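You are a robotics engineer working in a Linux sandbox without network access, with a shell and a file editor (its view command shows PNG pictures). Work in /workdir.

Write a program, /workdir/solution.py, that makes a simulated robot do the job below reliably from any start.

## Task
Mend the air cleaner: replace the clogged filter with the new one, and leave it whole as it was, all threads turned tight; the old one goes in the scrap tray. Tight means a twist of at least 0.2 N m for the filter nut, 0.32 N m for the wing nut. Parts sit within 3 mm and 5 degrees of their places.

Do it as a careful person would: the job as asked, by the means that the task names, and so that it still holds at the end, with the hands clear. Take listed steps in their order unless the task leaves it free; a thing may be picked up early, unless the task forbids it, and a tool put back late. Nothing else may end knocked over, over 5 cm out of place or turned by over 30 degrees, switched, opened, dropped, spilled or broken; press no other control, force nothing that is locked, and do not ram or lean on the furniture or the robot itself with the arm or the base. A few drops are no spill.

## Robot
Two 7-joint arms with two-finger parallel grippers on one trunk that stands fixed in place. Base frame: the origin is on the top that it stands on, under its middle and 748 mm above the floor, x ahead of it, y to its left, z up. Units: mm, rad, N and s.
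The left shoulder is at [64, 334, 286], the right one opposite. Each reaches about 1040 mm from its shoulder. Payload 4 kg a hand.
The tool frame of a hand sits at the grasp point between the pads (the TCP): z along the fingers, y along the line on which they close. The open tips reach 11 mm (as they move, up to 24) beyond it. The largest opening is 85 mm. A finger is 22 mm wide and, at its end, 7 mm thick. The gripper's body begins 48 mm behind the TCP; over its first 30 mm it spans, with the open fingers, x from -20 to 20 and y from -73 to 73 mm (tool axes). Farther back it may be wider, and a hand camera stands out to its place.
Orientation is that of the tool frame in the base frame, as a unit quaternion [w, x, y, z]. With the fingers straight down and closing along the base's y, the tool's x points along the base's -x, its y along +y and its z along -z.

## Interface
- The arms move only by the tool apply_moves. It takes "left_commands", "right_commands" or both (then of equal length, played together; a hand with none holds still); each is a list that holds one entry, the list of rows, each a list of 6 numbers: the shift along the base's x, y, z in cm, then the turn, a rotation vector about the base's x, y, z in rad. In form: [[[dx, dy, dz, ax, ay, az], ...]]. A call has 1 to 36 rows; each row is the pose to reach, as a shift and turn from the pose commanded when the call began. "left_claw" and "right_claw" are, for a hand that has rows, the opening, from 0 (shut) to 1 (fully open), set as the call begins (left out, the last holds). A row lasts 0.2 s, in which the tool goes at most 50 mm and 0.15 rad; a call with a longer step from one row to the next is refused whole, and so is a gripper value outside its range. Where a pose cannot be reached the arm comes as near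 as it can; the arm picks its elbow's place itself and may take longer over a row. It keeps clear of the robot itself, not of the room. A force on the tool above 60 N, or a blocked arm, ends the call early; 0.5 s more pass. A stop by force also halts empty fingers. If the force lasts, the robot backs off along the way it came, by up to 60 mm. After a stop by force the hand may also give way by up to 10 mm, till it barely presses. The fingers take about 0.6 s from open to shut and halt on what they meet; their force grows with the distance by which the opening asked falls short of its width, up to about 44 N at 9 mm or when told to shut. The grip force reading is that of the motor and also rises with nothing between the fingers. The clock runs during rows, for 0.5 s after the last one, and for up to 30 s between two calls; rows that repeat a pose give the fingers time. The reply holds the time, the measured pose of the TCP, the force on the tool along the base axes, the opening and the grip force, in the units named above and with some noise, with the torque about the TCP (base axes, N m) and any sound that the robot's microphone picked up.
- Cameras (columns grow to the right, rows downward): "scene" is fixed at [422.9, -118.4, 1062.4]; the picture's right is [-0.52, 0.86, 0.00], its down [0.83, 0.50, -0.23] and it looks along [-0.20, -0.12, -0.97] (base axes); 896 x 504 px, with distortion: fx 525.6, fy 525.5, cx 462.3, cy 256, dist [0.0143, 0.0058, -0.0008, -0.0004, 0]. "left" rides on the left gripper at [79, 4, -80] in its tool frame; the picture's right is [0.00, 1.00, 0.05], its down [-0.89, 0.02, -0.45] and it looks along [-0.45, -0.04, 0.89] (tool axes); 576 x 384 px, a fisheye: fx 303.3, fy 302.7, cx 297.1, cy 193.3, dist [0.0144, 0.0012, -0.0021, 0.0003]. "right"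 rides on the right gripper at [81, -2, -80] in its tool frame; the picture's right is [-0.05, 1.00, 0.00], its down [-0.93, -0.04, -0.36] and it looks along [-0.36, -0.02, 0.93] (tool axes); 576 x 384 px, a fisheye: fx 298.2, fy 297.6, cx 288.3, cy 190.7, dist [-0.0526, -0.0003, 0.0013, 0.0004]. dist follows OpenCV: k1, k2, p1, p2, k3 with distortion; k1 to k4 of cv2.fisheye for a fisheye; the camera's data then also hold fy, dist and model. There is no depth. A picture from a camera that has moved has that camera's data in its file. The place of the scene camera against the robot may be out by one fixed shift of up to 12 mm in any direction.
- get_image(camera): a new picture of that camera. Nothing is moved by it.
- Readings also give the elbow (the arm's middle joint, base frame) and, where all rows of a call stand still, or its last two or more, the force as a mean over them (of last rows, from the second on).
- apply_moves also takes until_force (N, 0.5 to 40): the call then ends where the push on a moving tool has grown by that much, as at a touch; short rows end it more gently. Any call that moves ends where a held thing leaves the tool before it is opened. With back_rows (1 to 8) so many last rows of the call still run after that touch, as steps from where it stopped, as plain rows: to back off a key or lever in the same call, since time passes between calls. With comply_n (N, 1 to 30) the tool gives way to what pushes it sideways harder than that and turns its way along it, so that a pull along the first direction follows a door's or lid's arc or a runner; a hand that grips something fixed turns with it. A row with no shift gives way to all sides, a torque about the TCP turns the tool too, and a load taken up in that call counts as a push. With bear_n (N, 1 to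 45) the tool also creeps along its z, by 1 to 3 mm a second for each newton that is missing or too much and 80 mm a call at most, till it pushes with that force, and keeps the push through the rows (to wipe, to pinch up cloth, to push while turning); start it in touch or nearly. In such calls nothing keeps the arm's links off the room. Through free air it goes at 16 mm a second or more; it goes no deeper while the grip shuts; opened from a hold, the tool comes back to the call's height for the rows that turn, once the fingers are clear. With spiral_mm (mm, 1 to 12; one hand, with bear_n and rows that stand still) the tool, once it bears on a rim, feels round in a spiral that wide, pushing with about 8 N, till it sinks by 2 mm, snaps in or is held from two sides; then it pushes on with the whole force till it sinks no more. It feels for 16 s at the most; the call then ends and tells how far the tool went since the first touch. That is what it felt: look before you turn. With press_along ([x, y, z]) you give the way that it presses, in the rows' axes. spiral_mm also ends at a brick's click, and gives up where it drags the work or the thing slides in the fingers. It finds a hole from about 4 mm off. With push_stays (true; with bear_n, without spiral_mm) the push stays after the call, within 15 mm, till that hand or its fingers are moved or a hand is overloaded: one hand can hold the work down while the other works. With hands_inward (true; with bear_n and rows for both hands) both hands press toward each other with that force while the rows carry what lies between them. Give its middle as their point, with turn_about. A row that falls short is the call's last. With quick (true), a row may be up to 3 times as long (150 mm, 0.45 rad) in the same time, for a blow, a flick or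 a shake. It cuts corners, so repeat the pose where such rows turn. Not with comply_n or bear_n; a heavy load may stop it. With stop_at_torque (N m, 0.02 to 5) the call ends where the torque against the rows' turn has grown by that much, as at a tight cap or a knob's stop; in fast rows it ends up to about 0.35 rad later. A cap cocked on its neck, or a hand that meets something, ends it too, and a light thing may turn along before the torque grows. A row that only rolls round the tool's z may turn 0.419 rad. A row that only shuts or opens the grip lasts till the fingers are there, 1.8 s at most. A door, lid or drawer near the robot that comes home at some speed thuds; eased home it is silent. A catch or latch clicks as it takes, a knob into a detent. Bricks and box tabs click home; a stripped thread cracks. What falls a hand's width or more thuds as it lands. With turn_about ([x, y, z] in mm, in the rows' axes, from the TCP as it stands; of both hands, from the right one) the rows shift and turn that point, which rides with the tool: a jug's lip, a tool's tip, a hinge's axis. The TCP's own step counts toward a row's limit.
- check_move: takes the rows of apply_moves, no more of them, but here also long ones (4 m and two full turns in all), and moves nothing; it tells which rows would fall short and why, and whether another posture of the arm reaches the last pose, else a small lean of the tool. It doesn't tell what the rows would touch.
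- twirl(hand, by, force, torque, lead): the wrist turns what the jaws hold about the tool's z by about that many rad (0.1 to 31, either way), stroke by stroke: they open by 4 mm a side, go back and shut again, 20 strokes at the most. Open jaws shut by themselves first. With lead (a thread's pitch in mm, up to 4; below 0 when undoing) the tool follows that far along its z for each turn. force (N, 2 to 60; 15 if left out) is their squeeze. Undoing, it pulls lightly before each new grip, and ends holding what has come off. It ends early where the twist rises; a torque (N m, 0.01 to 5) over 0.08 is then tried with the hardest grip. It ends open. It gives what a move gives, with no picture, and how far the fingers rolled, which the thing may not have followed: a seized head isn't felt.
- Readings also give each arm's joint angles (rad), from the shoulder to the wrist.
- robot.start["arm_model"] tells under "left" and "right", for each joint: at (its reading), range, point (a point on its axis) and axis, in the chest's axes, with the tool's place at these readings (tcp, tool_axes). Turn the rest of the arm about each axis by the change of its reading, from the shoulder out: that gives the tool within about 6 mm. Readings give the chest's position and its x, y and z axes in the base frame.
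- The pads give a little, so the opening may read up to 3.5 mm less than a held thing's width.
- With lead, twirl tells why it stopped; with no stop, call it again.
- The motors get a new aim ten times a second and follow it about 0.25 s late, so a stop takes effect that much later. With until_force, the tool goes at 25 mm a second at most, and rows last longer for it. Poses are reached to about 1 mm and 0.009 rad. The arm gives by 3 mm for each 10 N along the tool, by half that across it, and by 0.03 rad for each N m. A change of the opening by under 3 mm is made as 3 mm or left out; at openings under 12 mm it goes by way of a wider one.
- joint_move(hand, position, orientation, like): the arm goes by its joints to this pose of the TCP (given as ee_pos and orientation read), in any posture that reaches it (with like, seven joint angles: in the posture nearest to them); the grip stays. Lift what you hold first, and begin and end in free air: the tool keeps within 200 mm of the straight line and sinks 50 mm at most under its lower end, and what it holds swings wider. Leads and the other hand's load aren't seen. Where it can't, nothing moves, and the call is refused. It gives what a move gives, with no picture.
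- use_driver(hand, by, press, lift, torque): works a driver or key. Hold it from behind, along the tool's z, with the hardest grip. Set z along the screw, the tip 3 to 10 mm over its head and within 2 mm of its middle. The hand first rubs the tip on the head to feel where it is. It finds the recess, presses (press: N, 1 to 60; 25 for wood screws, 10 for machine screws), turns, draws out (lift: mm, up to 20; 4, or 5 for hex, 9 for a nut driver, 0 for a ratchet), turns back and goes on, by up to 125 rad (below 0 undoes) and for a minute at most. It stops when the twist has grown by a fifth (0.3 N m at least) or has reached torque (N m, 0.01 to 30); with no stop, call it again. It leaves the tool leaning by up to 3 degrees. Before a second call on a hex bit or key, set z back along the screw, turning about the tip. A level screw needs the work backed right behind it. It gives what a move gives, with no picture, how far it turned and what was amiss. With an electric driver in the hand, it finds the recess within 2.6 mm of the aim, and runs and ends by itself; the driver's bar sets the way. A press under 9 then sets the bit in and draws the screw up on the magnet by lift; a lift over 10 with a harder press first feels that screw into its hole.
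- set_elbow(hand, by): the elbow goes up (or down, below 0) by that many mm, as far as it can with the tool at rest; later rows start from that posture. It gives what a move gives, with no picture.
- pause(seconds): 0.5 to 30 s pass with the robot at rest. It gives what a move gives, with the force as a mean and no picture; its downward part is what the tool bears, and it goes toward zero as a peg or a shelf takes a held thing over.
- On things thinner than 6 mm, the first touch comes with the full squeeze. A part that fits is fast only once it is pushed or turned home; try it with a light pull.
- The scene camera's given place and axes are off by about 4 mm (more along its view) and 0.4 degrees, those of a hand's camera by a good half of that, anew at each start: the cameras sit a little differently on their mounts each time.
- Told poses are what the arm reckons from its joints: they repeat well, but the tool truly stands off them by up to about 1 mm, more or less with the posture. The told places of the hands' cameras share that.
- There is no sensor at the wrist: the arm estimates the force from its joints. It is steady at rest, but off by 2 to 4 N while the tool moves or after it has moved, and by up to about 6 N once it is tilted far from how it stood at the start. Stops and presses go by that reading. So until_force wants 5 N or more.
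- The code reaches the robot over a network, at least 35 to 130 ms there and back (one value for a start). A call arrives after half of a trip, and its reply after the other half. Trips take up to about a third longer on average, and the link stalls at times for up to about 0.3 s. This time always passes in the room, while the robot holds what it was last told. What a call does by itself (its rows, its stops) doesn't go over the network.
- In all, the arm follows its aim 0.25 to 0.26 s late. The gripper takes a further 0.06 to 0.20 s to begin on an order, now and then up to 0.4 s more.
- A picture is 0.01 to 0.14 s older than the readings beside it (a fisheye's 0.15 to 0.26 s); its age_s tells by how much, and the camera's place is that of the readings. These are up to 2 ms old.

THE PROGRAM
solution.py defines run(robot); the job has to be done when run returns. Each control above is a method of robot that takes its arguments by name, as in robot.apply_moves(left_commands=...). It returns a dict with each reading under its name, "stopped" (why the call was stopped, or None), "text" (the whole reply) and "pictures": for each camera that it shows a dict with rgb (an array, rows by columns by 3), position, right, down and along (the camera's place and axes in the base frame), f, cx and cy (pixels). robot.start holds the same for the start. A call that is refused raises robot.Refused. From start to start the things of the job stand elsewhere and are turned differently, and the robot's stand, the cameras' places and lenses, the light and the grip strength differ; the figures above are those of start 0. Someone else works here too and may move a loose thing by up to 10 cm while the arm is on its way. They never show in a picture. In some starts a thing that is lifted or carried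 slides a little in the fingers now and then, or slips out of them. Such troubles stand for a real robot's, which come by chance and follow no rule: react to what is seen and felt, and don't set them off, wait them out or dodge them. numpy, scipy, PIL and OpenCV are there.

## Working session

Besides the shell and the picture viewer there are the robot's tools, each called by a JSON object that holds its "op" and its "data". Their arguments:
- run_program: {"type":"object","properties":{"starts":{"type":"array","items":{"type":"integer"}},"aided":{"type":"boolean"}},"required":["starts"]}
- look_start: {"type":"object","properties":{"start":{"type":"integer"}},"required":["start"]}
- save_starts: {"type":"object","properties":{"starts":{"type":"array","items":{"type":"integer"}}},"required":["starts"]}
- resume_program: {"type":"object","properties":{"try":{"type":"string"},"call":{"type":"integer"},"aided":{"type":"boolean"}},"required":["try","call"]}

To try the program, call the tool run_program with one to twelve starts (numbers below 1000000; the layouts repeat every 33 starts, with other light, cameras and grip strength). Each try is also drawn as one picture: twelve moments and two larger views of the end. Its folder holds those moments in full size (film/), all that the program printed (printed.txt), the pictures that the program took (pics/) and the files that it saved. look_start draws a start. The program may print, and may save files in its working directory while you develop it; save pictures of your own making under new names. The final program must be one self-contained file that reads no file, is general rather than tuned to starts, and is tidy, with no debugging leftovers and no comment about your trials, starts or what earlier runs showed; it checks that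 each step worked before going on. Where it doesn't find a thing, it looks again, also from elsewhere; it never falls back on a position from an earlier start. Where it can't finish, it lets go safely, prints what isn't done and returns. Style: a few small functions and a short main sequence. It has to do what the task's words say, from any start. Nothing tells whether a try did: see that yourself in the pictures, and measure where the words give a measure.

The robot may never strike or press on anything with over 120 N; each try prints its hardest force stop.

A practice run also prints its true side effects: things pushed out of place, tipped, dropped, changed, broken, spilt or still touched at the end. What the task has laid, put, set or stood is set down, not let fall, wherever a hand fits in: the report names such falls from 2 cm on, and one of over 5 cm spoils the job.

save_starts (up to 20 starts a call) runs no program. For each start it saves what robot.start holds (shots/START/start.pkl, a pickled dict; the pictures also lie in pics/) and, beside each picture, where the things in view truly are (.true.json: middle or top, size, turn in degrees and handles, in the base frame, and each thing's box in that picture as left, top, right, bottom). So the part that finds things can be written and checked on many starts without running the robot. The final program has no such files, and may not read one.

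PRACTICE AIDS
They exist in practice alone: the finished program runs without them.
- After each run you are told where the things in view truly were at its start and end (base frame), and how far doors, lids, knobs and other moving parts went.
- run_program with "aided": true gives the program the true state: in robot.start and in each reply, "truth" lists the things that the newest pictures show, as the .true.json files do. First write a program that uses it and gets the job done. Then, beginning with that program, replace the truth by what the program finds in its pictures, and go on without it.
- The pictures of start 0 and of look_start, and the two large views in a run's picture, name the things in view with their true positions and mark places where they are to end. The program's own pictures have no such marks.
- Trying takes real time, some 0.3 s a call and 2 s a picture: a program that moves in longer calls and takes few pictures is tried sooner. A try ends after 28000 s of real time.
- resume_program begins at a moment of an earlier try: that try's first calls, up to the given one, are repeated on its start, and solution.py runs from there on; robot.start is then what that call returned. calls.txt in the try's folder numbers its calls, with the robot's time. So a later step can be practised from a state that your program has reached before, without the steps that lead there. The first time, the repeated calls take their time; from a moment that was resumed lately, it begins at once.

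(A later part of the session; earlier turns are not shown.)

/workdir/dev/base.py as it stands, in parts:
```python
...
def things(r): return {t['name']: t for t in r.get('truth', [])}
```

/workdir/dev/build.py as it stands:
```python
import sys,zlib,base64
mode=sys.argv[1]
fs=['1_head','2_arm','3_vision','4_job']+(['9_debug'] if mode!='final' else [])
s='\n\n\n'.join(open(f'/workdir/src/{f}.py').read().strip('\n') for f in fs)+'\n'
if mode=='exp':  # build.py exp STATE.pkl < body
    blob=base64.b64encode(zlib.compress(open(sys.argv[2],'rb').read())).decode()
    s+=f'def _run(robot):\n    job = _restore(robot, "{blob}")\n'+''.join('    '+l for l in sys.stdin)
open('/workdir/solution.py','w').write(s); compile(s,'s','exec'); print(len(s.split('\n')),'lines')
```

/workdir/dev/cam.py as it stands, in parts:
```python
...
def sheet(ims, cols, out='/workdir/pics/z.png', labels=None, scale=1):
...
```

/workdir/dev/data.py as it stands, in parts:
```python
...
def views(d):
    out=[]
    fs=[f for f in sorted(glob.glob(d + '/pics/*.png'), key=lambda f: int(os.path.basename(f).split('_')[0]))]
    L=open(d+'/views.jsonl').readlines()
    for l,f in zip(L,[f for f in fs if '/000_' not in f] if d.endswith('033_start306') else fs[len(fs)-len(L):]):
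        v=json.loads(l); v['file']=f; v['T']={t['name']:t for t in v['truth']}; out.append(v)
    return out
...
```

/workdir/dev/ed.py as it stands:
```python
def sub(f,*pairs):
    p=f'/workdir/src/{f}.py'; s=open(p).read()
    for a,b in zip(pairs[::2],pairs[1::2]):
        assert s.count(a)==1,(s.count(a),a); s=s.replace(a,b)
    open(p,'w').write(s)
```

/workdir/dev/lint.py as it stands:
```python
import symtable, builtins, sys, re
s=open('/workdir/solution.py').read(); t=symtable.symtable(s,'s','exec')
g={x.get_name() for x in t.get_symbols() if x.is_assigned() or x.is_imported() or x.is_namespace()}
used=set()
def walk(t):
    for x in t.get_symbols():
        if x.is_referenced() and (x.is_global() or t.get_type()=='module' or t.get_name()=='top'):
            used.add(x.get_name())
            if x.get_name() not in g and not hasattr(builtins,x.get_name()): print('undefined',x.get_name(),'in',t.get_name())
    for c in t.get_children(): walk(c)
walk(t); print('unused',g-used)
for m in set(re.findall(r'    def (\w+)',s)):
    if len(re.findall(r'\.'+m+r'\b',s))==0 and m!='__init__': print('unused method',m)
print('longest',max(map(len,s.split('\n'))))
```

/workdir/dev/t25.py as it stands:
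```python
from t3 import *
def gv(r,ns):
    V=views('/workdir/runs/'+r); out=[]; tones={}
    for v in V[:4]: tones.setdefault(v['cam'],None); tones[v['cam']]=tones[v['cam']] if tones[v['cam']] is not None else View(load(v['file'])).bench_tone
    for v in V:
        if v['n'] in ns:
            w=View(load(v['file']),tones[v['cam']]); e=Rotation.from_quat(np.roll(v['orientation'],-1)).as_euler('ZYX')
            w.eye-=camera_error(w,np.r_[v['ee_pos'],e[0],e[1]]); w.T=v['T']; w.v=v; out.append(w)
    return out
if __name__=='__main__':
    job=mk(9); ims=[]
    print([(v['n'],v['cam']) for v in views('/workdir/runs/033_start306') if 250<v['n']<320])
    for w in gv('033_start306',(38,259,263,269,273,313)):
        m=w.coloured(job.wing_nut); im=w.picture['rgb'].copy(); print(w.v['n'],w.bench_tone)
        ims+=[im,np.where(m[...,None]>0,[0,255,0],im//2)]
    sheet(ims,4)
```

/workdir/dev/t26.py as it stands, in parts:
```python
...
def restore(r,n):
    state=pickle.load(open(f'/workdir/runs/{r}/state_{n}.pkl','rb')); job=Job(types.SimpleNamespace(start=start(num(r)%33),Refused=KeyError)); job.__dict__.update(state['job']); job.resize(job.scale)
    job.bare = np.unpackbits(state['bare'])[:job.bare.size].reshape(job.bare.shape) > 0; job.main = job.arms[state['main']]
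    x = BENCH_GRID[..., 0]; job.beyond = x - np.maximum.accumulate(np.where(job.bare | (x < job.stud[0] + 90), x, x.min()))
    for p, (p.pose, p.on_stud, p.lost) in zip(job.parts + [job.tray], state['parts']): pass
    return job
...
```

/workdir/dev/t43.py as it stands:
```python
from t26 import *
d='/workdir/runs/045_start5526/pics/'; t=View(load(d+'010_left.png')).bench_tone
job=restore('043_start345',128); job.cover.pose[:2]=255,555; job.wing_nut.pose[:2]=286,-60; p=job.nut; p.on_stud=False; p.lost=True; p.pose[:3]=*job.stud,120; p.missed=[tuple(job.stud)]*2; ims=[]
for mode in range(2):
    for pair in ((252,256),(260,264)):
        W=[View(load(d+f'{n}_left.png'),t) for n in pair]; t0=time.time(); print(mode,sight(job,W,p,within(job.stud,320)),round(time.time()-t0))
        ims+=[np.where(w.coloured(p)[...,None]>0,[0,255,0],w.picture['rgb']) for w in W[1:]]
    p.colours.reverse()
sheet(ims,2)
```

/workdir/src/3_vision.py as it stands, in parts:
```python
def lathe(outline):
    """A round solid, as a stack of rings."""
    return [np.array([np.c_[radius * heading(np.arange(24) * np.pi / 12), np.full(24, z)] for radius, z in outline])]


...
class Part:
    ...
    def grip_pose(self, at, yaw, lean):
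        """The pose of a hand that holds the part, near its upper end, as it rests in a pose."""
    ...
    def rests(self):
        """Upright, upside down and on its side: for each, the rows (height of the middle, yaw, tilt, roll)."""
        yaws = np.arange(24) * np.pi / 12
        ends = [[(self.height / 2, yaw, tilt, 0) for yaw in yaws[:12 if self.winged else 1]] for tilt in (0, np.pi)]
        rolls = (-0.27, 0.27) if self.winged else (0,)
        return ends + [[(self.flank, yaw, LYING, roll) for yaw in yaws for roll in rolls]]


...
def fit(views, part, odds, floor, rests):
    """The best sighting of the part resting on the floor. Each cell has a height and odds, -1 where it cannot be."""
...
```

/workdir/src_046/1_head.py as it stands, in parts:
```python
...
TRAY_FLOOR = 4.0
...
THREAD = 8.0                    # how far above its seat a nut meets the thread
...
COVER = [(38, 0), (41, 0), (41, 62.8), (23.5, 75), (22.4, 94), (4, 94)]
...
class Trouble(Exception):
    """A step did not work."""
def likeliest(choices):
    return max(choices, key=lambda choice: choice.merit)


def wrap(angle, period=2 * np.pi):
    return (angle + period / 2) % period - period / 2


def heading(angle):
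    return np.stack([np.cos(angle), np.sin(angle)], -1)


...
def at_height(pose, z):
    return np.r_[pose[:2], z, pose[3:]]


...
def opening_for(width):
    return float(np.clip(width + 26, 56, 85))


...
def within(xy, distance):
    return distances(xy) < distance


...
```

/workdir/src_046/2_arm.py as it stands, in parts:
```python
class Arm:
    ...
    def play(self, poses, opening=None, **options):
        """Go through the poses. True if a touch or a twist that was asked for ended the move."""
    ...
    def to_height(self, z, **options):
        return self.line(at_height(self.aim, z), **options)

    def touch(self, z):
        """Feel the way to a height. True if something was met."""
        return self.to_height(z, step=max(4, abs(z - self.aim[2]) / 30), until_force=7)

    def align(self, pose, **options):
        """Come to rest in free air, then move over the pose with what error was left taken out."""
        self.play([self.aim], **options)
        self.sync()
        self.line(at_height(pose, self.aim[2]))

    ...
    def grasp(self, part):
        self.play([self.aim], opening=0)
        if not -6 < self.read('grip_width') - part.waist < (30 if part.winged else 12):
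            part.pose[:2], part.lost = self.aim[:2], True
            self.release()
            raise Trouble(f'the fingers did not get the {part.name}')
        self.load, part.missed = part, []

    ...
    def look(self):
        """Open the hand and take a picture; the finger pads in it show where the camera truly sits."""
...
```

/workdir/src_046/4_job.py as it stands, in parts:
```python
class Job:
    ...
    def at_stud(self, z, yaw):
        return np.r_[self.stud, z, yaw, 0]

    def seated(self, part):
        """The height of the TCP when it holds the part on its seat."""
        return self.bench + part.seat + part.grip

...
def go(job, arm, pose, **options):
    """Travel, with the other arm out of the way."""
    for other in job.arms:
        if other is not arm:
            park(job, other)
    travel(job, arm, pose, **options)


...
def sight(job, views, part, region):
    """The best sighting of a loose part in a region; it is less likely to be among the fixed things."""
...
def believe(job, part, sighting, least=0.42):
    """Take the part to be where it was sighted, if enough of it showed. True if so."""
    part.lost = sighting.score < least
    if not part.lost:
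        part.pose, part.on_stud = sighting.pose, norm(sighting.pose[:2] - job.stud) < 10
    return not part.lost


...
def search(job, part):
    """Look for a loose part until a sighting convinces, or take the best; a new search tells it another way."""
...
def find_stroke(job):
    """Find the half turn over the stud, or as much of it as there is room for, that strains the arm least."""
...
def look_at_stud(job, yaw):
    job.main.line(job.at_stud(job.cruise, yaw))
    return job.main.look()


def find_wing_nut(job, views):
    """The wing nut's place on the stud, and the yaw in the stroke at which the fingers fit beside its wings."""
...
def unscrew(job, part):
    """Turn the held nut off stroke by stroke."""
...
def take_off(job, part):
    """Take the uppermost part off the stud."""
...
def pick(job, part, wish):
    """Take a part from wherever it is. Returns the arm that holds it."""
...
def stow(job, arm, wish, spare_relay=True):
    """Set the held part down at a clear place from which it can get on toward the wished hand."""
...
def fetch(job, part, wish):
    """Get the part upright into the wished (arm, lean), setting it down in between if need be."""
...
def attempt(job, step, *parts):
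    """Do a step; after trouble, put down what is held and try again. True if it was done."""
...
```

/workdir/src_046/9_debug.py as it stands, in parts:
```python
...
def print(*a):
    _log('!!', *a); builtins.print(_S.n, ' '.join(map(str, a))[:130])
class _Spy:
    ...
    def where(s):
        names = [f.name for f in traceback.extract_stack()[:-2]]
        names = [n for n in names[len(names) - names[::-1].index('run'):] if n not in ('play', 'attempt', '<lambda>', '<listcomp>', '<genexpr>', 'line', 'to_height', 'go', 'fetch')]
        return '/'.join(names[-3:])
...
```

View /workdir/pics/z.png

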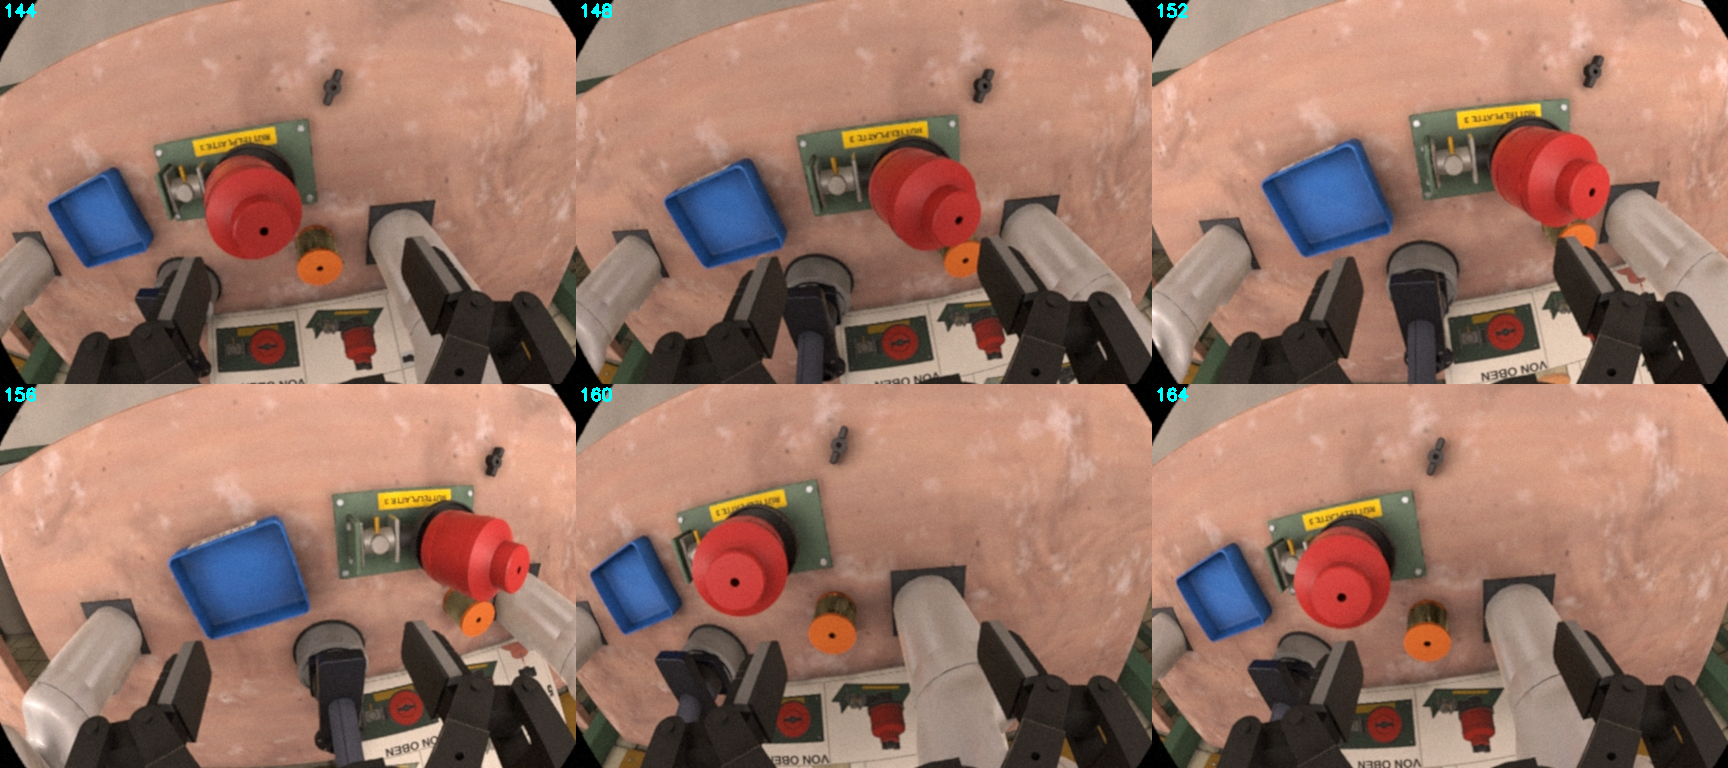

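```bash
cd /workdir/dev; python - <<'E'
from ed import sub
sub('4_job',"lathe(COVER), is_red, stands_out, waist","lathe(COVER), is_red, waist",
'''    """The best sighting of a loose part in a region; it is less likely to be among the fixed things."""
''','''    """The best sighting of a loose part in a region: at rest, less likely among fixed things, or caught on the stud."""
''','''    stud = within(job.stud, 15)
    odds = np.where(region & (job.beyond < 25), part.odds() - 0.35 * ~(job.bare | stud), -1)
    floor = np.where(stud, part.seat + THREAD * (part.tight > 0), TRAY_FLOOR * within(job.tray.pose, 55))
    return fit(views, part, odds, job.bench + floor, part.rests())
''','''    seat = within(job.stud, job.old.radius)
    odds = np.where(region & (job.beyond < 25), part.odds() - 0.35 * ~(job.bare | seat), -1)
    floor = job.bench + np.where(seat, part.seat, TRAY_FLOOR * within(job.tray.pose, 55))
    sightings = [fit(views, part, odds, floor, part.rests())]
    odds[~within(job.stud, part.flank / 2)] = -1
    for rise in np.arange(4, job.stud_tip - job.bench - part.seat, 4) if odds.max() > -1 else []:
        sightings.append(fit(views, part, odds, floor + rise, part.rests()[:1]))
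    return likeliest(sightings)
''','norm(sighting.pose[:2] - job.stud) < 10','norm(sighting.pose[:2] - job.stud) < part.flank',
'''    """Look for a loose part until a sighting convinces, or take the best; a new search tells it another way."""
''','''    """Look for a loose part, each time telling it another way. False if even the best sighting is doubtful."""
''','''        if sightings[-1].merit > 0.62 and sightings[-1].score > 0.4:
            break
    if not believe(job, part, likeliest(sightings), least=0.3):
        raise Trouble(f'the {part.name} was not found')
''','''        if sightings[-1].merit > 0.62 and believe(job, part, sightings[-1], least=0.4):
            return True
    if not believe(job, part, likeliest(sightings), least=0.3):
        raise Trouble(f'the {part.name} was not found')
    return False
''','''    """Take the uppermost part off the stud."""
    arm = job.main
    go(job, arm, job.at_stud(job.cruise, 0))
    yaw = find_stroke(job)[0] if part.tight else 0
    if part.winged:
        _, yaw = find_wing_nut(job, [look_at_stud(job, 0)])
    arm.align(job.at_stud(job.cruise, yaw), opening=opening_for(part.waist))
    arm.to_height(job.seated(part) + 30)
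    if arm.touch(job.seated(part)) and arm.aim[2] > job.seated(part) + 3:
        raise Trouble(f'the fingers do not get round the {part.name}')
    part.pose[4] = 0
    arm.grasp(part)
    if part.tight:
        unscrew(job, part)
    part.pose = np.r_[job.stud, arm.pose[2] - part.grip + part.height / 2, arm.aim[3] + np.pi / 2, 0, 0]
''','''    """Take the uppermost part off the stud: from its seat, or from where a search has found it."""
    arm, part.pose[4] = job.main, 0
    pose = part.grip_pose(part.pose, 0, 0) if part.missed and not part.tight else job.at_stud(job.seated(part), 0)
    go(job, arm, at_height(pose, max(job.cruise, pose[2] + 30)))
    if part.tight:
        pose[3], _ = find_stroke(job)
    if part.winged:
        _, pose[3] = find_wing_nut(job, [look_at_stud(job, 0)])
    arm.align(pose, opening=opening_for(part.waist))
    arm.to_height(pose[2] + 30)
    if arm.touch(pose[2]) and arm.aim[2] > pose[2] + 3:
        part.lose(pose)
        raise Trouble(f'the fingers do not get round the {part.name}')
    arm.grasp(part)
    if part.tight:
        unscrew(job, part)
    part.pose = np.r_[pose[:2], arm.pose[2] - part.grip + part.height / 2, arm.aim[3] + np.pi / 2, 0, 0]
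''','''    """Take a part off the stud and stand it on the bench; one that fell there can stay for now."""
    if part.lost:
        search(job, part)
    if part.on_stud:
        stow(job, take_off(job, part), (job.main, 0))
''','''    """Take a part off the stud and stand it on the bench; one that is clearly seen to have fallen can stay for now."""
    wish = job.main, 0
    if (part.lost and not search(job, part)) or part.on_stud:
        stow(job, pick(job, part, wish), wish)
''','''            part.pose[:2], part.lost = arm.aim[:2], True
''','''            part.lose(arm.aim)
''','''            print(f'{step.__name__}: {trouble}')
''','''            print(f'{step.__name__}: {trouble}')
        for part in parts:
            if part.missed and job.failures % 4 == 3:  # its sighting leads nowhere
                part.lose(part.pose)
''')
sub('2_arm','''            part.pose[:2], part.lost = self.aim[:2], True
''','''            part.lose(self.aim)
''','''            part.pose[:2], part.lost = self.aim[:2], not part.on_stud
''','''            if not part.on_stud:
                part.lose(self.aim)
''','self.load, part.missed = part, []','self.load, part.lost, part.missed = part, False, []')
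sub('3_vision','''    def odds(self):''','''    def lose(self, place):
        self.pose[:2], self.lost = place[:2], True

    def odds(self):''')
E
cat > t45.py <<'E'
from t26 import *
name='046_start407'; job=restore(name,131); p=job.cover; p.on_stud=False; p.lost=True; p.pose[:3]=*job.stud,94; p.missed=[tuple(job.stud)]
for pair in ((144,148),(152,156),(160,164)):
    W=gv(name,pair); t0=time.time(); print(sight(job,W,p,within(job.stud,320)),time.time()-t0)
E
cd ..; python dev/build.py final; python dev/lint.py; cd dev; python t45.py 2>&1 | tail; grep -E '^==' ../runs/046_start410/log.txt
```

```text
1176 lines
unused {'run'}
longest 120
Sighting(merit=np.float64(0.57059645652771), score=np.float32(0.18957204), pose=array([ 181.4 , -135.1 ,  125.55,    0.  ,    0.  ,    0.  ])) 3.5841898918151855
Sighting(merit=np.float64(0.49572381377220154), score=np.float32(0.17381981), pose=array([ 184.6 , -125.55,  141.55,    0.  ,    0.  ,    0.  ])) 3.6102523803710938
Sighting(merit=np.float64(0.5930615472793579), score=np.float32(0.32740325), pose=array([ 154.15, -124.  ,   45.09,    0.  ,    3.14,    0.  ])) 3.6754260063171387
== 0 survey bench=0.0 scale=1.000 stud=0.0 0.0 0.00
== 20 feel_bench bench=0.0 scale=0.940 stud=148.6 133.6 0.00
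== 25 measure_cleaner bench=-4.4 scale=0.940 stud=148.6 133.6 0.00
== 43 put_aside wing nut bench=-4.4 scale=0.981 stud=146.3 132.2 -0.19 2.95
== 118 put_aside filter cover bench=-4.4 scale=0.981 stud=146.3 132.2 -0.18 2.96
== 133 put_aside filter nut bench=-4.4 scale=0.981 stud=146.3 132.2 -0.18 2.96
== 204 scrap clogged filter bench=-4.4 scale=0.981 stud=146.3 132.2 -0.18 2.96
== 258 put_on new filter bench=-4.4 scale=0.981 stud=146.3 132.2 -0.18 2.96
== 282 put_on filter nut bench=-4.4 scale=0.981 stud=146.3 132.2 -0.18 2.96
== 367 put_on filter cover bench=-4.4 scale=0.981 stud=146.3 132.2 -0.18 2.96
== 388 put_on wing nut bench=-4.4 scale=0.981 stud=146.3 132.2 -0.18 2.96
== 461 withdraw bench=-4.4 scale=0.981 stud=146.3 132.2 -0.18 2.96
```

```bash
cd /workdir/dev; python - <<'E'
from ed import sub
sub('4_job','''    sightings = [fit(views, part, odds, floor, part.rests())]
    odds[~within(job.stud, part.flank / 2)] = -1
    for rise in np.arange(4, job.stud_tip - job.bench - part.seat, 4) if odds.max() > -1 else []:
        sightings.append(fit(views, part, odds, floor + rise, part.rests()[:1]))
    return likeliest(sightings)
''','''    return likeliest([fit(views, part, odds, floor, part.rests()), fit_on_stud(job, views, part, odds, floor)])
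''','''def size_by(''','''def fit_on_stud(job, views, part, odds, floor):
    """The best sighting of the part caught on the stud, at any height and maybe askew; it is given as upright."""
    heights = part.height / 2 + np.arange(3, job.stud_tip - job.bench - part.seat, 5)
    rest = list(product(heights, np.arange(12) * np.pi / 6, (0, 0.1, 0.2), [0]))
    sighting = fit(views, part, np.where(within(job.stud, part.flank / 2), odds, -1), floor, [rest])
    x, y, z, yaw, tilt, _ = sighting.pose
    return sighting._replace(pose=np.r_[[x, y] + 0.4 * part.height * tilt * heading(yaw), z, yaw, 0, 0])


def size_by(''')
sub('3_vision','free = [0, 1, 3] if len(rest) > 1 else [0, 1]','free = [0, 1, *2 + np.flatnonzero(np.ptp(rest, 0)[:3])]')
E
python t45.py 2>&1 | tail; python t43.py 2>&1 | tail -4
```

```text
Sighting(merit=np.float64(0.8241342902183533), score=np.float32(0.63981354), pose=array([ 185.26, -152.2 ,  110.85,    5.06,    0.  ,    0.  ])) 3.9155945777893066
Sighting(merit=np.float64(0.8608565926551819), score=np.float32(0.70375293), pose=array([ 183.17, -153.38,  107.55,    5.02,    0.  ,    0.  ])) 3.977198362350464
Sighting(merit=np.float64(0.726615846157074), score=np.float32(0.58247685), pose=array([ 181.66, -149.72,  102.6 ,    5.16,    0.  ,    0.  ])) 4.126311779022217
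0 Sighting(merit=np.float64(1.1204153895378113), score=np.float32(0.7037628), pose=array([150.34, -49.61, 114.27,  -0.01,   0.  ,   0.  ])) 1
0 Sighting(merit=np.float64(1.061508595943451), score=np.float32(0.6200136), pose=array([150.34, -49.89, 114.42,   3.94,   0.  ,   0.  ])) 1
1 Sighting(merit=np.float64(0.6944112777709961), score=np.float32(0.6944113), pose=array([149.75, -49.74, 112.82,   6.09,   0.  ,   0.  ])) 6
1 Sighting(merit=np.float64(0.586228609085083), score=np.float32(0.5862286), pose=array([150.95, -49.66, 116.42,   0.55,   0.  ,   0.  ])) 6
```

```bash
cd /workdir; cat > dev/drop.sh <<'E'
python dev/build.py exp $1 <<F
def drop(job, part, dx, dy, dz):
    arm = job.main
    fetch(job, part, (arm, 0))
    go(job, arm, np.r_[job.stud + [dx, dy], job.stud_tip + part.grip + 12, 0, 0])
    if dz < 12: arm.to_height(job.stud_tip + part.grip + dz)
    arm.play([arm.aim], opening=85); part.lose(arm.aim); arm.to_height(max(arm.aim[2], 250))
for part, *d in $2:
    if not attempt(job, lambda job, part: drop(job, part, *d), part): break
    job.main.look(); t = _S.T.get(part.name, {}); print('drop', part.name, d, 'rests', np.round(t['centre'] - np.r_[job.stud, job.bench]), t['tilt'])
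    ok = attempt(job, put_aside, part); t = _S.T.get(part.name, {}); print('   ->', ok, part.pose.round(1), t['centre'], t['tilt'])
attempt(job, withdraw)
F
E
bash dev/drop.sh runs/046_start410/state_118.pkl '[(job.cover,7,0,-40),(job.cover,0,-8,-10),(job.cover,-14,0,0),(job.cover,0,22,12),(job.nut,5,0,12),(job.nut,18,0,5),(job.nut,0,-20,-20),(job.old,6,0,-20),(job.old,0,9,5),(job.old,-7,0,12)]'
```

```text
1258 lines
```

{"op": "resume_program", "data": {"try": "046_start410", "call": 118, "aided": true}}

```text
start 410: the program ran to its end; ended at 2571 s after 1676 calls; force stops 0; side effects: none; picture: runs/047_start410/film.png
truly, at the start (base frame, mm): new filter middle [200.0, 264.0, 25.0], turned -14.0 degrees; filter cover middle [146.0, 132.0, 88.0], turned -86.0 degrees; wing nut middle [146.0, 132.0, 144.0], turned -86.0 degrees; cleaner scrap top [172.0, -117.0, -1.0], turned -58.0 degrees; leaflet middle [435.0, 158.0, 128.0], turned -96.0 degrees; scrap tray middle [172.0, -117.0, 12.0], turned -58.0 degrees
truly, at the end (base frame, mm): new filter middle [200.0, 264.0, 25.0], turned -14.0 degrees; filter cover middle [150.0, 153.0, 112.0], turned -151.0 degrees; wing nut middle [330.0, -195.0, 5.0], turned -133.0 degrees; clogged filter middle [146.0, 132.0, 72.0], turned -86.0 degrees; cleaner scrap top [172.0, -117.0, -1.0], turned -58.0 degrees
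15 drop filter cover [7, 0, -40] rests [ -2.   1. 107.] 14
38    -> True [ 384.2 -319.4   41.7    0.     0.     0. ] [384.0, -319.0, 41.0] 0
54 drop filter cover [0, -8, -10] rests [ -0.   2. 107.] 14
77    -> True [ 361.8 -320.5   41.7    0.     0.     0. ] [362.0, -320.0, 41.0] 0
93 drop filter cover [-14, 0, 0] rests [-18.   1. 117.] 31
124    -> True [ 431.4 -328.8   41.7    0.     0.     0. ] [431.0, -328.0, 41.0] 0
139 drop filter cover [0, 22, 12] rests [ -0.  21. 116.] 33
163    -> True [148.  174.1 114.4   1.6   0.    0. ] [146.0, 153.0, 112.0] 33
175 <lambda>: the fingers do not get round the filter nut
540 <lambda>: the filter nut could not be picked up
799 <lambda>: the filter nut could not be picked up
1159 <lambda>: the filter nut could not be picked up
1502 <lambda>: the right arm has no way to where it has to go
1532 <lambda>: the right arm has no way to where it has to go
1562 <lambda>: the right arm has no way to where it has to go
1566 <lambda>: something is in the way to the filter nut
1674 <lambda>: the fingers do not get round the filter nut
1674 <lambda>: the search for the filter nut is given up
1674 <lambda>: the search for the filter nut is given up
1674 <lambda>: the search for the filter nut is given up
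END cpu 465
```

```bash
cd /workdir; awk '$1>=100 && $1<=124' runs/047_start410/log.txt | cut -c1-150; cd dev; python - <<'E'
from ed import sub
sub('4_job','''        part.pose, part.on_stud = sighting.pose, norm(sighting.pose[:2] - job.stud) < part.flank
''','''        part.pose = sighting.pose
        part.on_stud = norm(part.pose[:2] - job.stud) < max(part.flank, 0.55 * part.height)
''')
E
cd ..; sed -i 's/^def drop/globals().update(TRIES=5)\ndef drop/' dev/drop.sh; bash dev/drop.sh runs/046_start410/state_118.pkl '[(job.cover,0,22,12),(job.nut,5,0,12),(job.nut,18,0,5),(job.nut,0,-20,-20),(job.old,6,0,-20),(job.old,0,9,5),(job.old,-7,0,12)]'
```

```text
100 362 r look_round/overlook/look p=200.1 177.3 244.0 y=-0.00 F=0 -0 -1 Tz=-0.14 w=84.7
101 FIT filter cover x2 0.37/0.44 at 127 142 83 yaw=90 tilt=90 2s | err=-1.0 9.0 -30.1 yaw=-85.0 tilt=31
101 FIT filter cover x2 0.48/0.64 at 128 133 113 yaw=179 tilt=22 2s | err=0.0 0.0 -0.4 yaw=-85.0 tilt=31
103 367 r pick/take_off/travel p=114.0 132.6 204.0 y=-0.00 F=-2 -1 0 Tz=-0.10 w=84.7 q=1.2 0.5 -0.4 1.6 0.2 1.1 -1.6
104 368 r pick/take_off/align p=114.1 132.7 204.0 y=-0.00 F=-1 -1 -0 Tz=-0.01 w=69.9
105 369 r pick/take_off/align p=113.3 134.2 203.9 y=-0.00 F=-1 -2 -1 Tz=-0.03 w=69.9
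106 370 r put_aside/pick/take_off p=113.4 134.4 192.5 y=-0.00 F=-1 -2 -1 Tz=0.10 w=69.9
107 372 r pick/take_off/touch p=113.5 133.7 162.3 y=-0.00 F=-1 -2 -0 Tz=0.08 w=69.9
108 374 r pick/take_off/grasp p=113.5 134.1 163.0 y=-0.00 F=-1 -2 -1 Tz=0.08 w=44.8
109 376 r put_aside/pick/take_off p=113.6 133.5 253.0 y=-0.00 F=0 0 -2 Tz=-0.14 w=44.8
111 384 r stow/set_down/travel p=359.1 -315.0 119.3 y=0.04 F=-1 1 -2 Tz=0.05 w=44.8 q=-0.1 0.3 -0.2 2.2 0.1 0.6 -0.1
112 386 r stow/set_down/touch p=359.3 -314.3 104.7 y=0.05 F=-1 1 -1 Tz=-0.14 w=44.8 TOUCH
113 387 r stow/set_down/release p=359.3 -314.3 104.6 y=0.05 F=-1 1 -2 Tz=-0.14 w=70.9
114 388 r stow/set_down/release p=359.8 -314.6 150.1 y=0.04 F=-0 -0 -1 Tz=-0.01 w=70.9
115 389 r set_down/look_closely/look p=359.8 -314.7 149.9 y=0.05 F=-0 0 0 Tz=-0.06 w=84.7
116 FIT filter cover x1 0.26/0.67 at 426 -340 36 yaw=243 tilt=90 0s | err=-5.0 -11.6 -5.2 yaw=-89.0 tilt=0
116 FIT filter cover x1 0.00/0.00 at 360 -315 42 yaw=93 tilt=0 0s | err=-71.0 13.0 0.9 yaw=-89.0 tilt=0
118 391 r look_round/overlook/travel p=377.3 -364.3 244.7 y=-0.00 F=-2 0 -3 Tz=0.02 w=84.7 q=-0.2 0.1 -0.1 2.0 0.0 1.1 0.1
119 392 r look_round/overlook/look p=377.1 -363.5 244.0 y=-0.00 F=-2 0 -3 Tz=0.04 w=84.7
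122 394 r look_round/overlook/travel p=372.4 -261.6 244.0 y=0.00 F=-2 -3 -1 Tz=-0.06 w=84.7 q=-0.0 0.1 -0.3 2.0 0.0 1.1 -0.2
123 394 r look_round/overlook/look p=372.6 -262.1 244.0 y=0.00 F=-2 -1 -1 Tz=-0.03 w=84.7
124 FIT filter cover x2 0.74/1.22 at 431 -329 42 yaw=0 tilt=0 1s | err=0.4 -0.9 0.7 yaw=-89.0 tilt=0
124 FIT filter cover x2 0.00/0.00 at 360 -315 42 yaw=93 tilt=0 0s | err=-71.0 13.0 0.9 yaw=-89.0 tilt=0
1260 lines
```

{"op": "resume_program", "data": {"try": "046_start410", "call": 118, "aided": true}}

```text
start 410: the program ran to its end; ended at 1490 s after 1056 calls; force stops 0; side effects: none; picture: runs/048_start410/film.png
truly, at the start (base frame, mm): new filter middle [200.0, 264.0, 25.0], turned -14.0 degrees; filter cover middle [146.0, 132.0, 88.0], turned -86.0 degrees; wing nut middle [146.0, 132.0, 144.0], turned -86.0 degrees; cleaner scrap top [172.0, -117.0, -1.0], turned -58.0 degrees; leaflet middle [435.0, 158.0, 128.0], turned -96.0 degrees; scrap tray middle [172.0, -117.0, 12.0], turned -58.0 degrees
truly, at the end (base frame, mm): new filter middle [200.0, 264.0, 25.0], turned -14.0 degrees; filter cover middle [143.0, 149.0, 114.0], turned -83.0 degrees; wing nut middle [330.0, -195.0, 5.0], turned -133.0 degrees; clogged filter middle [146.0, 132.0, 72.0], turned -86.0 degrees; cleaner scrap top [172.0, -117.0, -1.0], turned -58.0 degrees
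14 drop filter cover [0, 22, 12] rests [ -1.  19. 117.] 31
31 put_aside: the fingers did not get the filter cover
123 put_aside: the filter cover was not found
215 put_aside: the filter cover was not found
309 put_aside: the filter cover was not found
401 put_aside: the filter cover was not found
401    -> False [145.4 171.4 113.8   1.6   0.    0. ] [147.0, 153.0, 112.0] 33
413 <lambda>: the fingers do not get round the filter nut
541 <lambda>: the right arm has no way to where it has to go
685 <lambda>: the left arm has no way to where it has to go
940 <lambda>: the filter nut could not be picked up
1053 <lambda>: the search for the filter nut is given up
END cpu 245
```

```bash
cd /workdir; awk '$1>=20 && $1<=60' runs/048_start410/log.txt | grep -v overlook | cut -c1-150; cd dev; python - <<'E'
from t25 import *
V=views('/workdir/runs/048_start410')[:6]
sheet([v['file'] for v in V],3,labels=[v['n'] for v in V],scale=.8)
E
```

```text
22 FIT filter cover x2 0.34/0.41 at 129 145 83 yaw=272 tilt=90 2s | err=-16.0 -6.4 -30.1 yaw=-89.0 tilt=31
22 FIT filter cover x2 0.70/0.76 at 145 151 114 yaw=90 tilt=32 2s | err=0.4 -0.2 0.8 yaw=-89.0 tilt=31
24 259 r pick/take_off/travel p=145.9 172.4 204.0 y=-0.00 F=-1 -2 0 Tz=-0.03 w=85.1 q=1.1 0.6 -0.4 1.4 0.3 1.2 -1.6
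25 260 r pick/take_off/align p=145.9 172.4 204.0 y=-0.00 F=-1 -2 0 Tz=-0.02 w=70.5
26 260 r pick/take_off/align p=145.6 171.2 204.0 y=-0.00 F=-1 -0 0 Tz=0.05 w=70.5
27 261 r put_aside/pick/take_off p=145.7 171.0 194.2 y=-0.00 F=1 -1 0 Tz=-0.01 w=70.5
28 263 r pick/take_off/touch p=144.9 171.1 164.2 y=-0.00 F=-1 1 2 Tz=0.01 w=70.5
29 265 r pick/take_off/grasp p=145.8 166.6 171.9 y=0.00 F=0 -14 15 Tz=-0.14 w=29.3
30 267 r take_off/grasp/release p=145.7 166.2 172.0 y=-0.00 F=-1 -2 -1 Tz=0.01 w=56.4
31 268 r take_off/grasp/release p=144.9 170.8 209.5 y=0.00 F=-1 -0 -2 Tz=-0.15 w=56.4
39 FIT filter cover x2 0.26/0.29 at 140 141 83 yaw=314 tilt=90 2s | err=-6.6 -12.0 -29.1 yaw=-91.0 tilt=33
39 FIT filter cover x2 0.13/0.29 at 129 142 90 yaw=67 tilt=9 2s | err=-17.8 -11.3 -22.0 yaw=-91.0 tilt=33
47 FIT filter cover x2 0.26/0.39 at 177 260 36 yaw=228 tilt=90 2s | err=30.4 106.5 -76.2 yaw=-91.0 tilt=33
47 FIT filter cover x2 0.21/0.35 at 128 141 95 yaw=28 tilt=13 2s | err=-18.6 -11.6 -16.6 yaw=-91.0 tilt=33
55 FIT filter cover x2 0.27/0.36 at 130 145 83 yaw=209 tilt=90 2s | err=-16.6 -8.2 -29.1 yaw=-91.0 tilt=33
55 FIT filter cover x2 0.20/0.32 at 142 142 84 yaw=301 tilt=23 2s | err=-5.0 -11.2 -28.0 yaw=-91.0 tilt=33
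```

View /workdir/pics/z.png

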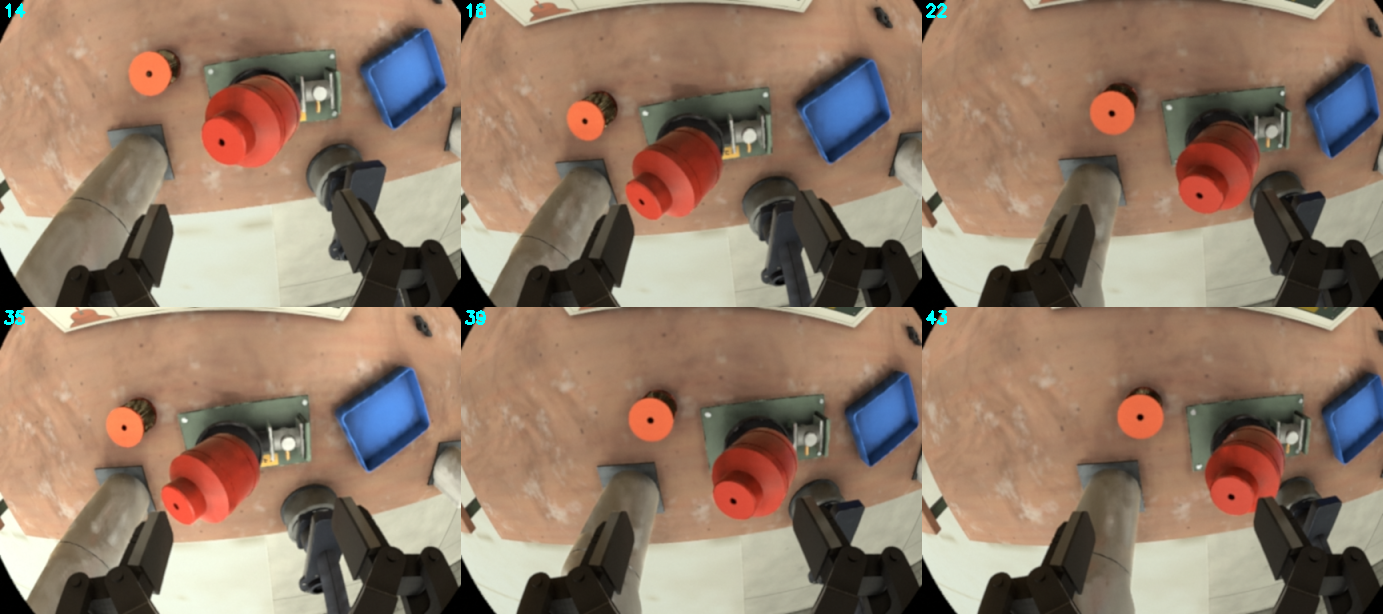

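```bash
cd /workdir/dev; python - <<'E'
from ed import sub
sub('4_job','(0, 0.1, 0.2), [0]','(0, 0.2, 0.45), [0]','within(job.stud, part.flank / 2), odds, -1)','within(job.stud, 0.65 * part.flank), odds, -1)',
'''def find_wing_nut(job, views):
    """The wing nut's place on the stud, and the yaw in the stroke at which the fingers fit beside its wings."""
    middle = np.mean(job.stroke)
''','''def in_stroke(job, yaw):
    """That yaw or the opposite one, whichever the hand over the stud can roll to."""
    middle = np.mean(job.stroke)
    return np.clip(middle + wrap(yaw - middle, np.pi), *job.stroke)


def find_wing_nut(job, views):
    """The wing nut's place on the stud, and the yaw at which the fingers fit beside its wings."""
''','np.clip(middle + wrap(poses[-1][3] + np.pi / 2 - middle, np.pi), *job.stroke)','in_stroke(job, poses[-1][3] + np.pi / 2)',
'''def take_off(job, part):
    """Take the uppermost part off the stud: from its seat, or from where a search has found it."""
    arm, part.pose[4] = job.main, 0
    pose = part.grip_pose(part.pose, 0, 0) if part.missed and not part.tight else job.at_stud(job.seated(part), 0)
    go(job, arm, at_height(pose, max(job.cruise, pose[2] + 30)))
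    if part.tight:
        pose[3], _ = find_stroke(job)
    if part.winged:
        _, pose[3] = find_wing_nut(job, [look_at_stud(job, 0)])
    arm.align(pose, opening=opening_for(part.waist))
    arm.to_height(pose[2] + 30)
    if arm.touch(pose[2]) and arm.aim[2] > pose[2] + 3:
        part.lose(pose)
        raise Trouble(f'the fingers do not get round the {part.name}')
    arm.grasp(part)
    if part.tight:
        unscrew(job, part)
    part.pose = np.r_[pose[:2], arm''','''def reach_round(job, part):
    """Bring the open fingers round a part on the stud: at its seat, or across it where a search has found it."""
    arm, pose = job.main, job.at_stud(job.seated(part), 0)
    if part.missed and not part.tight:
        pose = part.grip_pose(part.pose, in_stroke(job, part.pose[3]), 0)
    go(job, arm, np.r_[pose[:2], max(job.cruise, pose[2] + 30), 0, 0])
    if part.tight:
        pose[3], _ = find_stroke(job)
    if part.winged:
        _, pose[3] = find_wing_nut(job, [look_at_stud(job, 0)])
    arm.align(pose, opening=opening_for(part.waist))
    arm.to_height(pose[2] + 30)
    if arm.touch(pose[2]) and arm.aim[2] > pose[2] + 3:
        part.lose(pose)
        raise Trouble(f'the fingers do not get round the {part.name}')


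def take_off(job, part):
    """Take the uppermost part off the stud. Returns the arm that holds it."""
    arm, part.pose[4] = job.main, 0
    reach_round(job, part)
    arm.grasp(part)
    if part.tight:
        unscrew(job, part)
    part.pose = np.r_[arm.aim[:2], arm''')
E
python t45.py 2>&1 | tail -3; cd ..; python dev/build.py final; python dev/lint.py; sed -i 's/^    ok = attempt(job, put_aside, part); \(.*\)$/    ok = attempt(job, put_aside, part); \1\n    if not ok: break/' dev/drop.sh; bash dev/drop.sh runs/046_start410/state_118.pkl '[(job.cover,0,22,12),(job.nut,5,0,12),(job.nut,18,0,5),(job.nut,0,-20,-20),(job.old,6,0,-20),(job.old,0,9,5),(job.old,-7,0,12)]'
```

```text
Sighting(merit=np.float64(0.8241342902183533), score=np.float32(0.63981354), pose=array([ 185.26, -152.2 ,  110.85,    5.06,    0.  ,    0.  ])) 6.7402918338775635
Sighting(merit=np.float64(0.8608566522598267), score=np.float32(0.703753), pose=array([ 183.17, -153.38,  107.55,    5.02,    0.  ,    0.  ])) 6.242202281951904
Sighting(merit=np.float64(0.8166694045066833), score=np.float32(0.7043616), pose=array([ 183.58, -152.09,  107.6 ,    4.94,    0.  ,    0.  ])) 6.444391250610352
1194 lines
unused {'run'}
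longest 120
1273 lines
```

{"op": "resume_program", "data": {"try": "046_start410", "call": 118, "aided": true}}

```text
start 410: the program ran to its end; ended at 795 s after 325 calls; force stops 0; side effects: cleaner nut was dropped, not set down; cleaner filter old was dropped, not set down; picture: runs/049_start410/film.png
truly, at the start (base frame, mm): new filter middle [200.0, 264.0, 25.0], turned -14.0 degrees; filter cover middle [146.0, 132.0, 88.0], turned -86.0 degrees; wing nut middle [146.0, 132.0, 144.0], turned -86.0 degrees; cleaner scrap top [172.0, -117.0, -1.0], turned -58.0 degrees; leaflet middle [435.0, 158.0, 128.0], turned -96.0 degrees; scrap tray middle [172.0, -117.0, 12.0], turned -58.0 degrees
truly, at the end (base frame, mm): 
14 drop filter cover [0, 22, 12] rests [  3.  19. 117.] 31
45    -> True [ 279.2 -302.8   41.7    0.     0.     0. ] [279.0, -303.0, 41.0] 0
115 drop filter nut [5, 0, 12] rests [171. -34.   7.] 0
123    -> True [317.2  97.8   3.5   0.    0.    0. ] [317.0, 98.0, 3.0] 0
139 drop filter nut [18, 0, 5] rests [ 19.   1. 113.] 0
147    -> True [165.  132.8 109.4   0.    0.    0. ] [165.0, 133.0, 109.0] 0
163 drop filter nut [0, -20, -20] rests [  1. -19. 113.] 0
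171    -> True [146.2 113.6 109.4   0.    0.    0. ] [147.0, 113.0, 109.0] 0
186 drop clogged filter [6, 0, -20] rests [-0. -0. 76.] 0
210    -> True [ 309.5 -462.4   25.1    0.     0.     0. ] [309.0, -462.0, 25.0] 0
243 drop clogged filter [0, 9, 5] rests [ 163. -594.   29.] 0
267    -> True [ 298.8 -428.2   25.1    0.     0.     0. ] [309.0, -462.0, 25.0] 0
299 drop clogged filter [-7, 0, 12] rests [ 163. -594.   29.] 0
323    -> True [ 330.6 -450.7   25.1    0.     0.     0. ] [309.0, -462.0, 25.0] 0
END cpu 88
```

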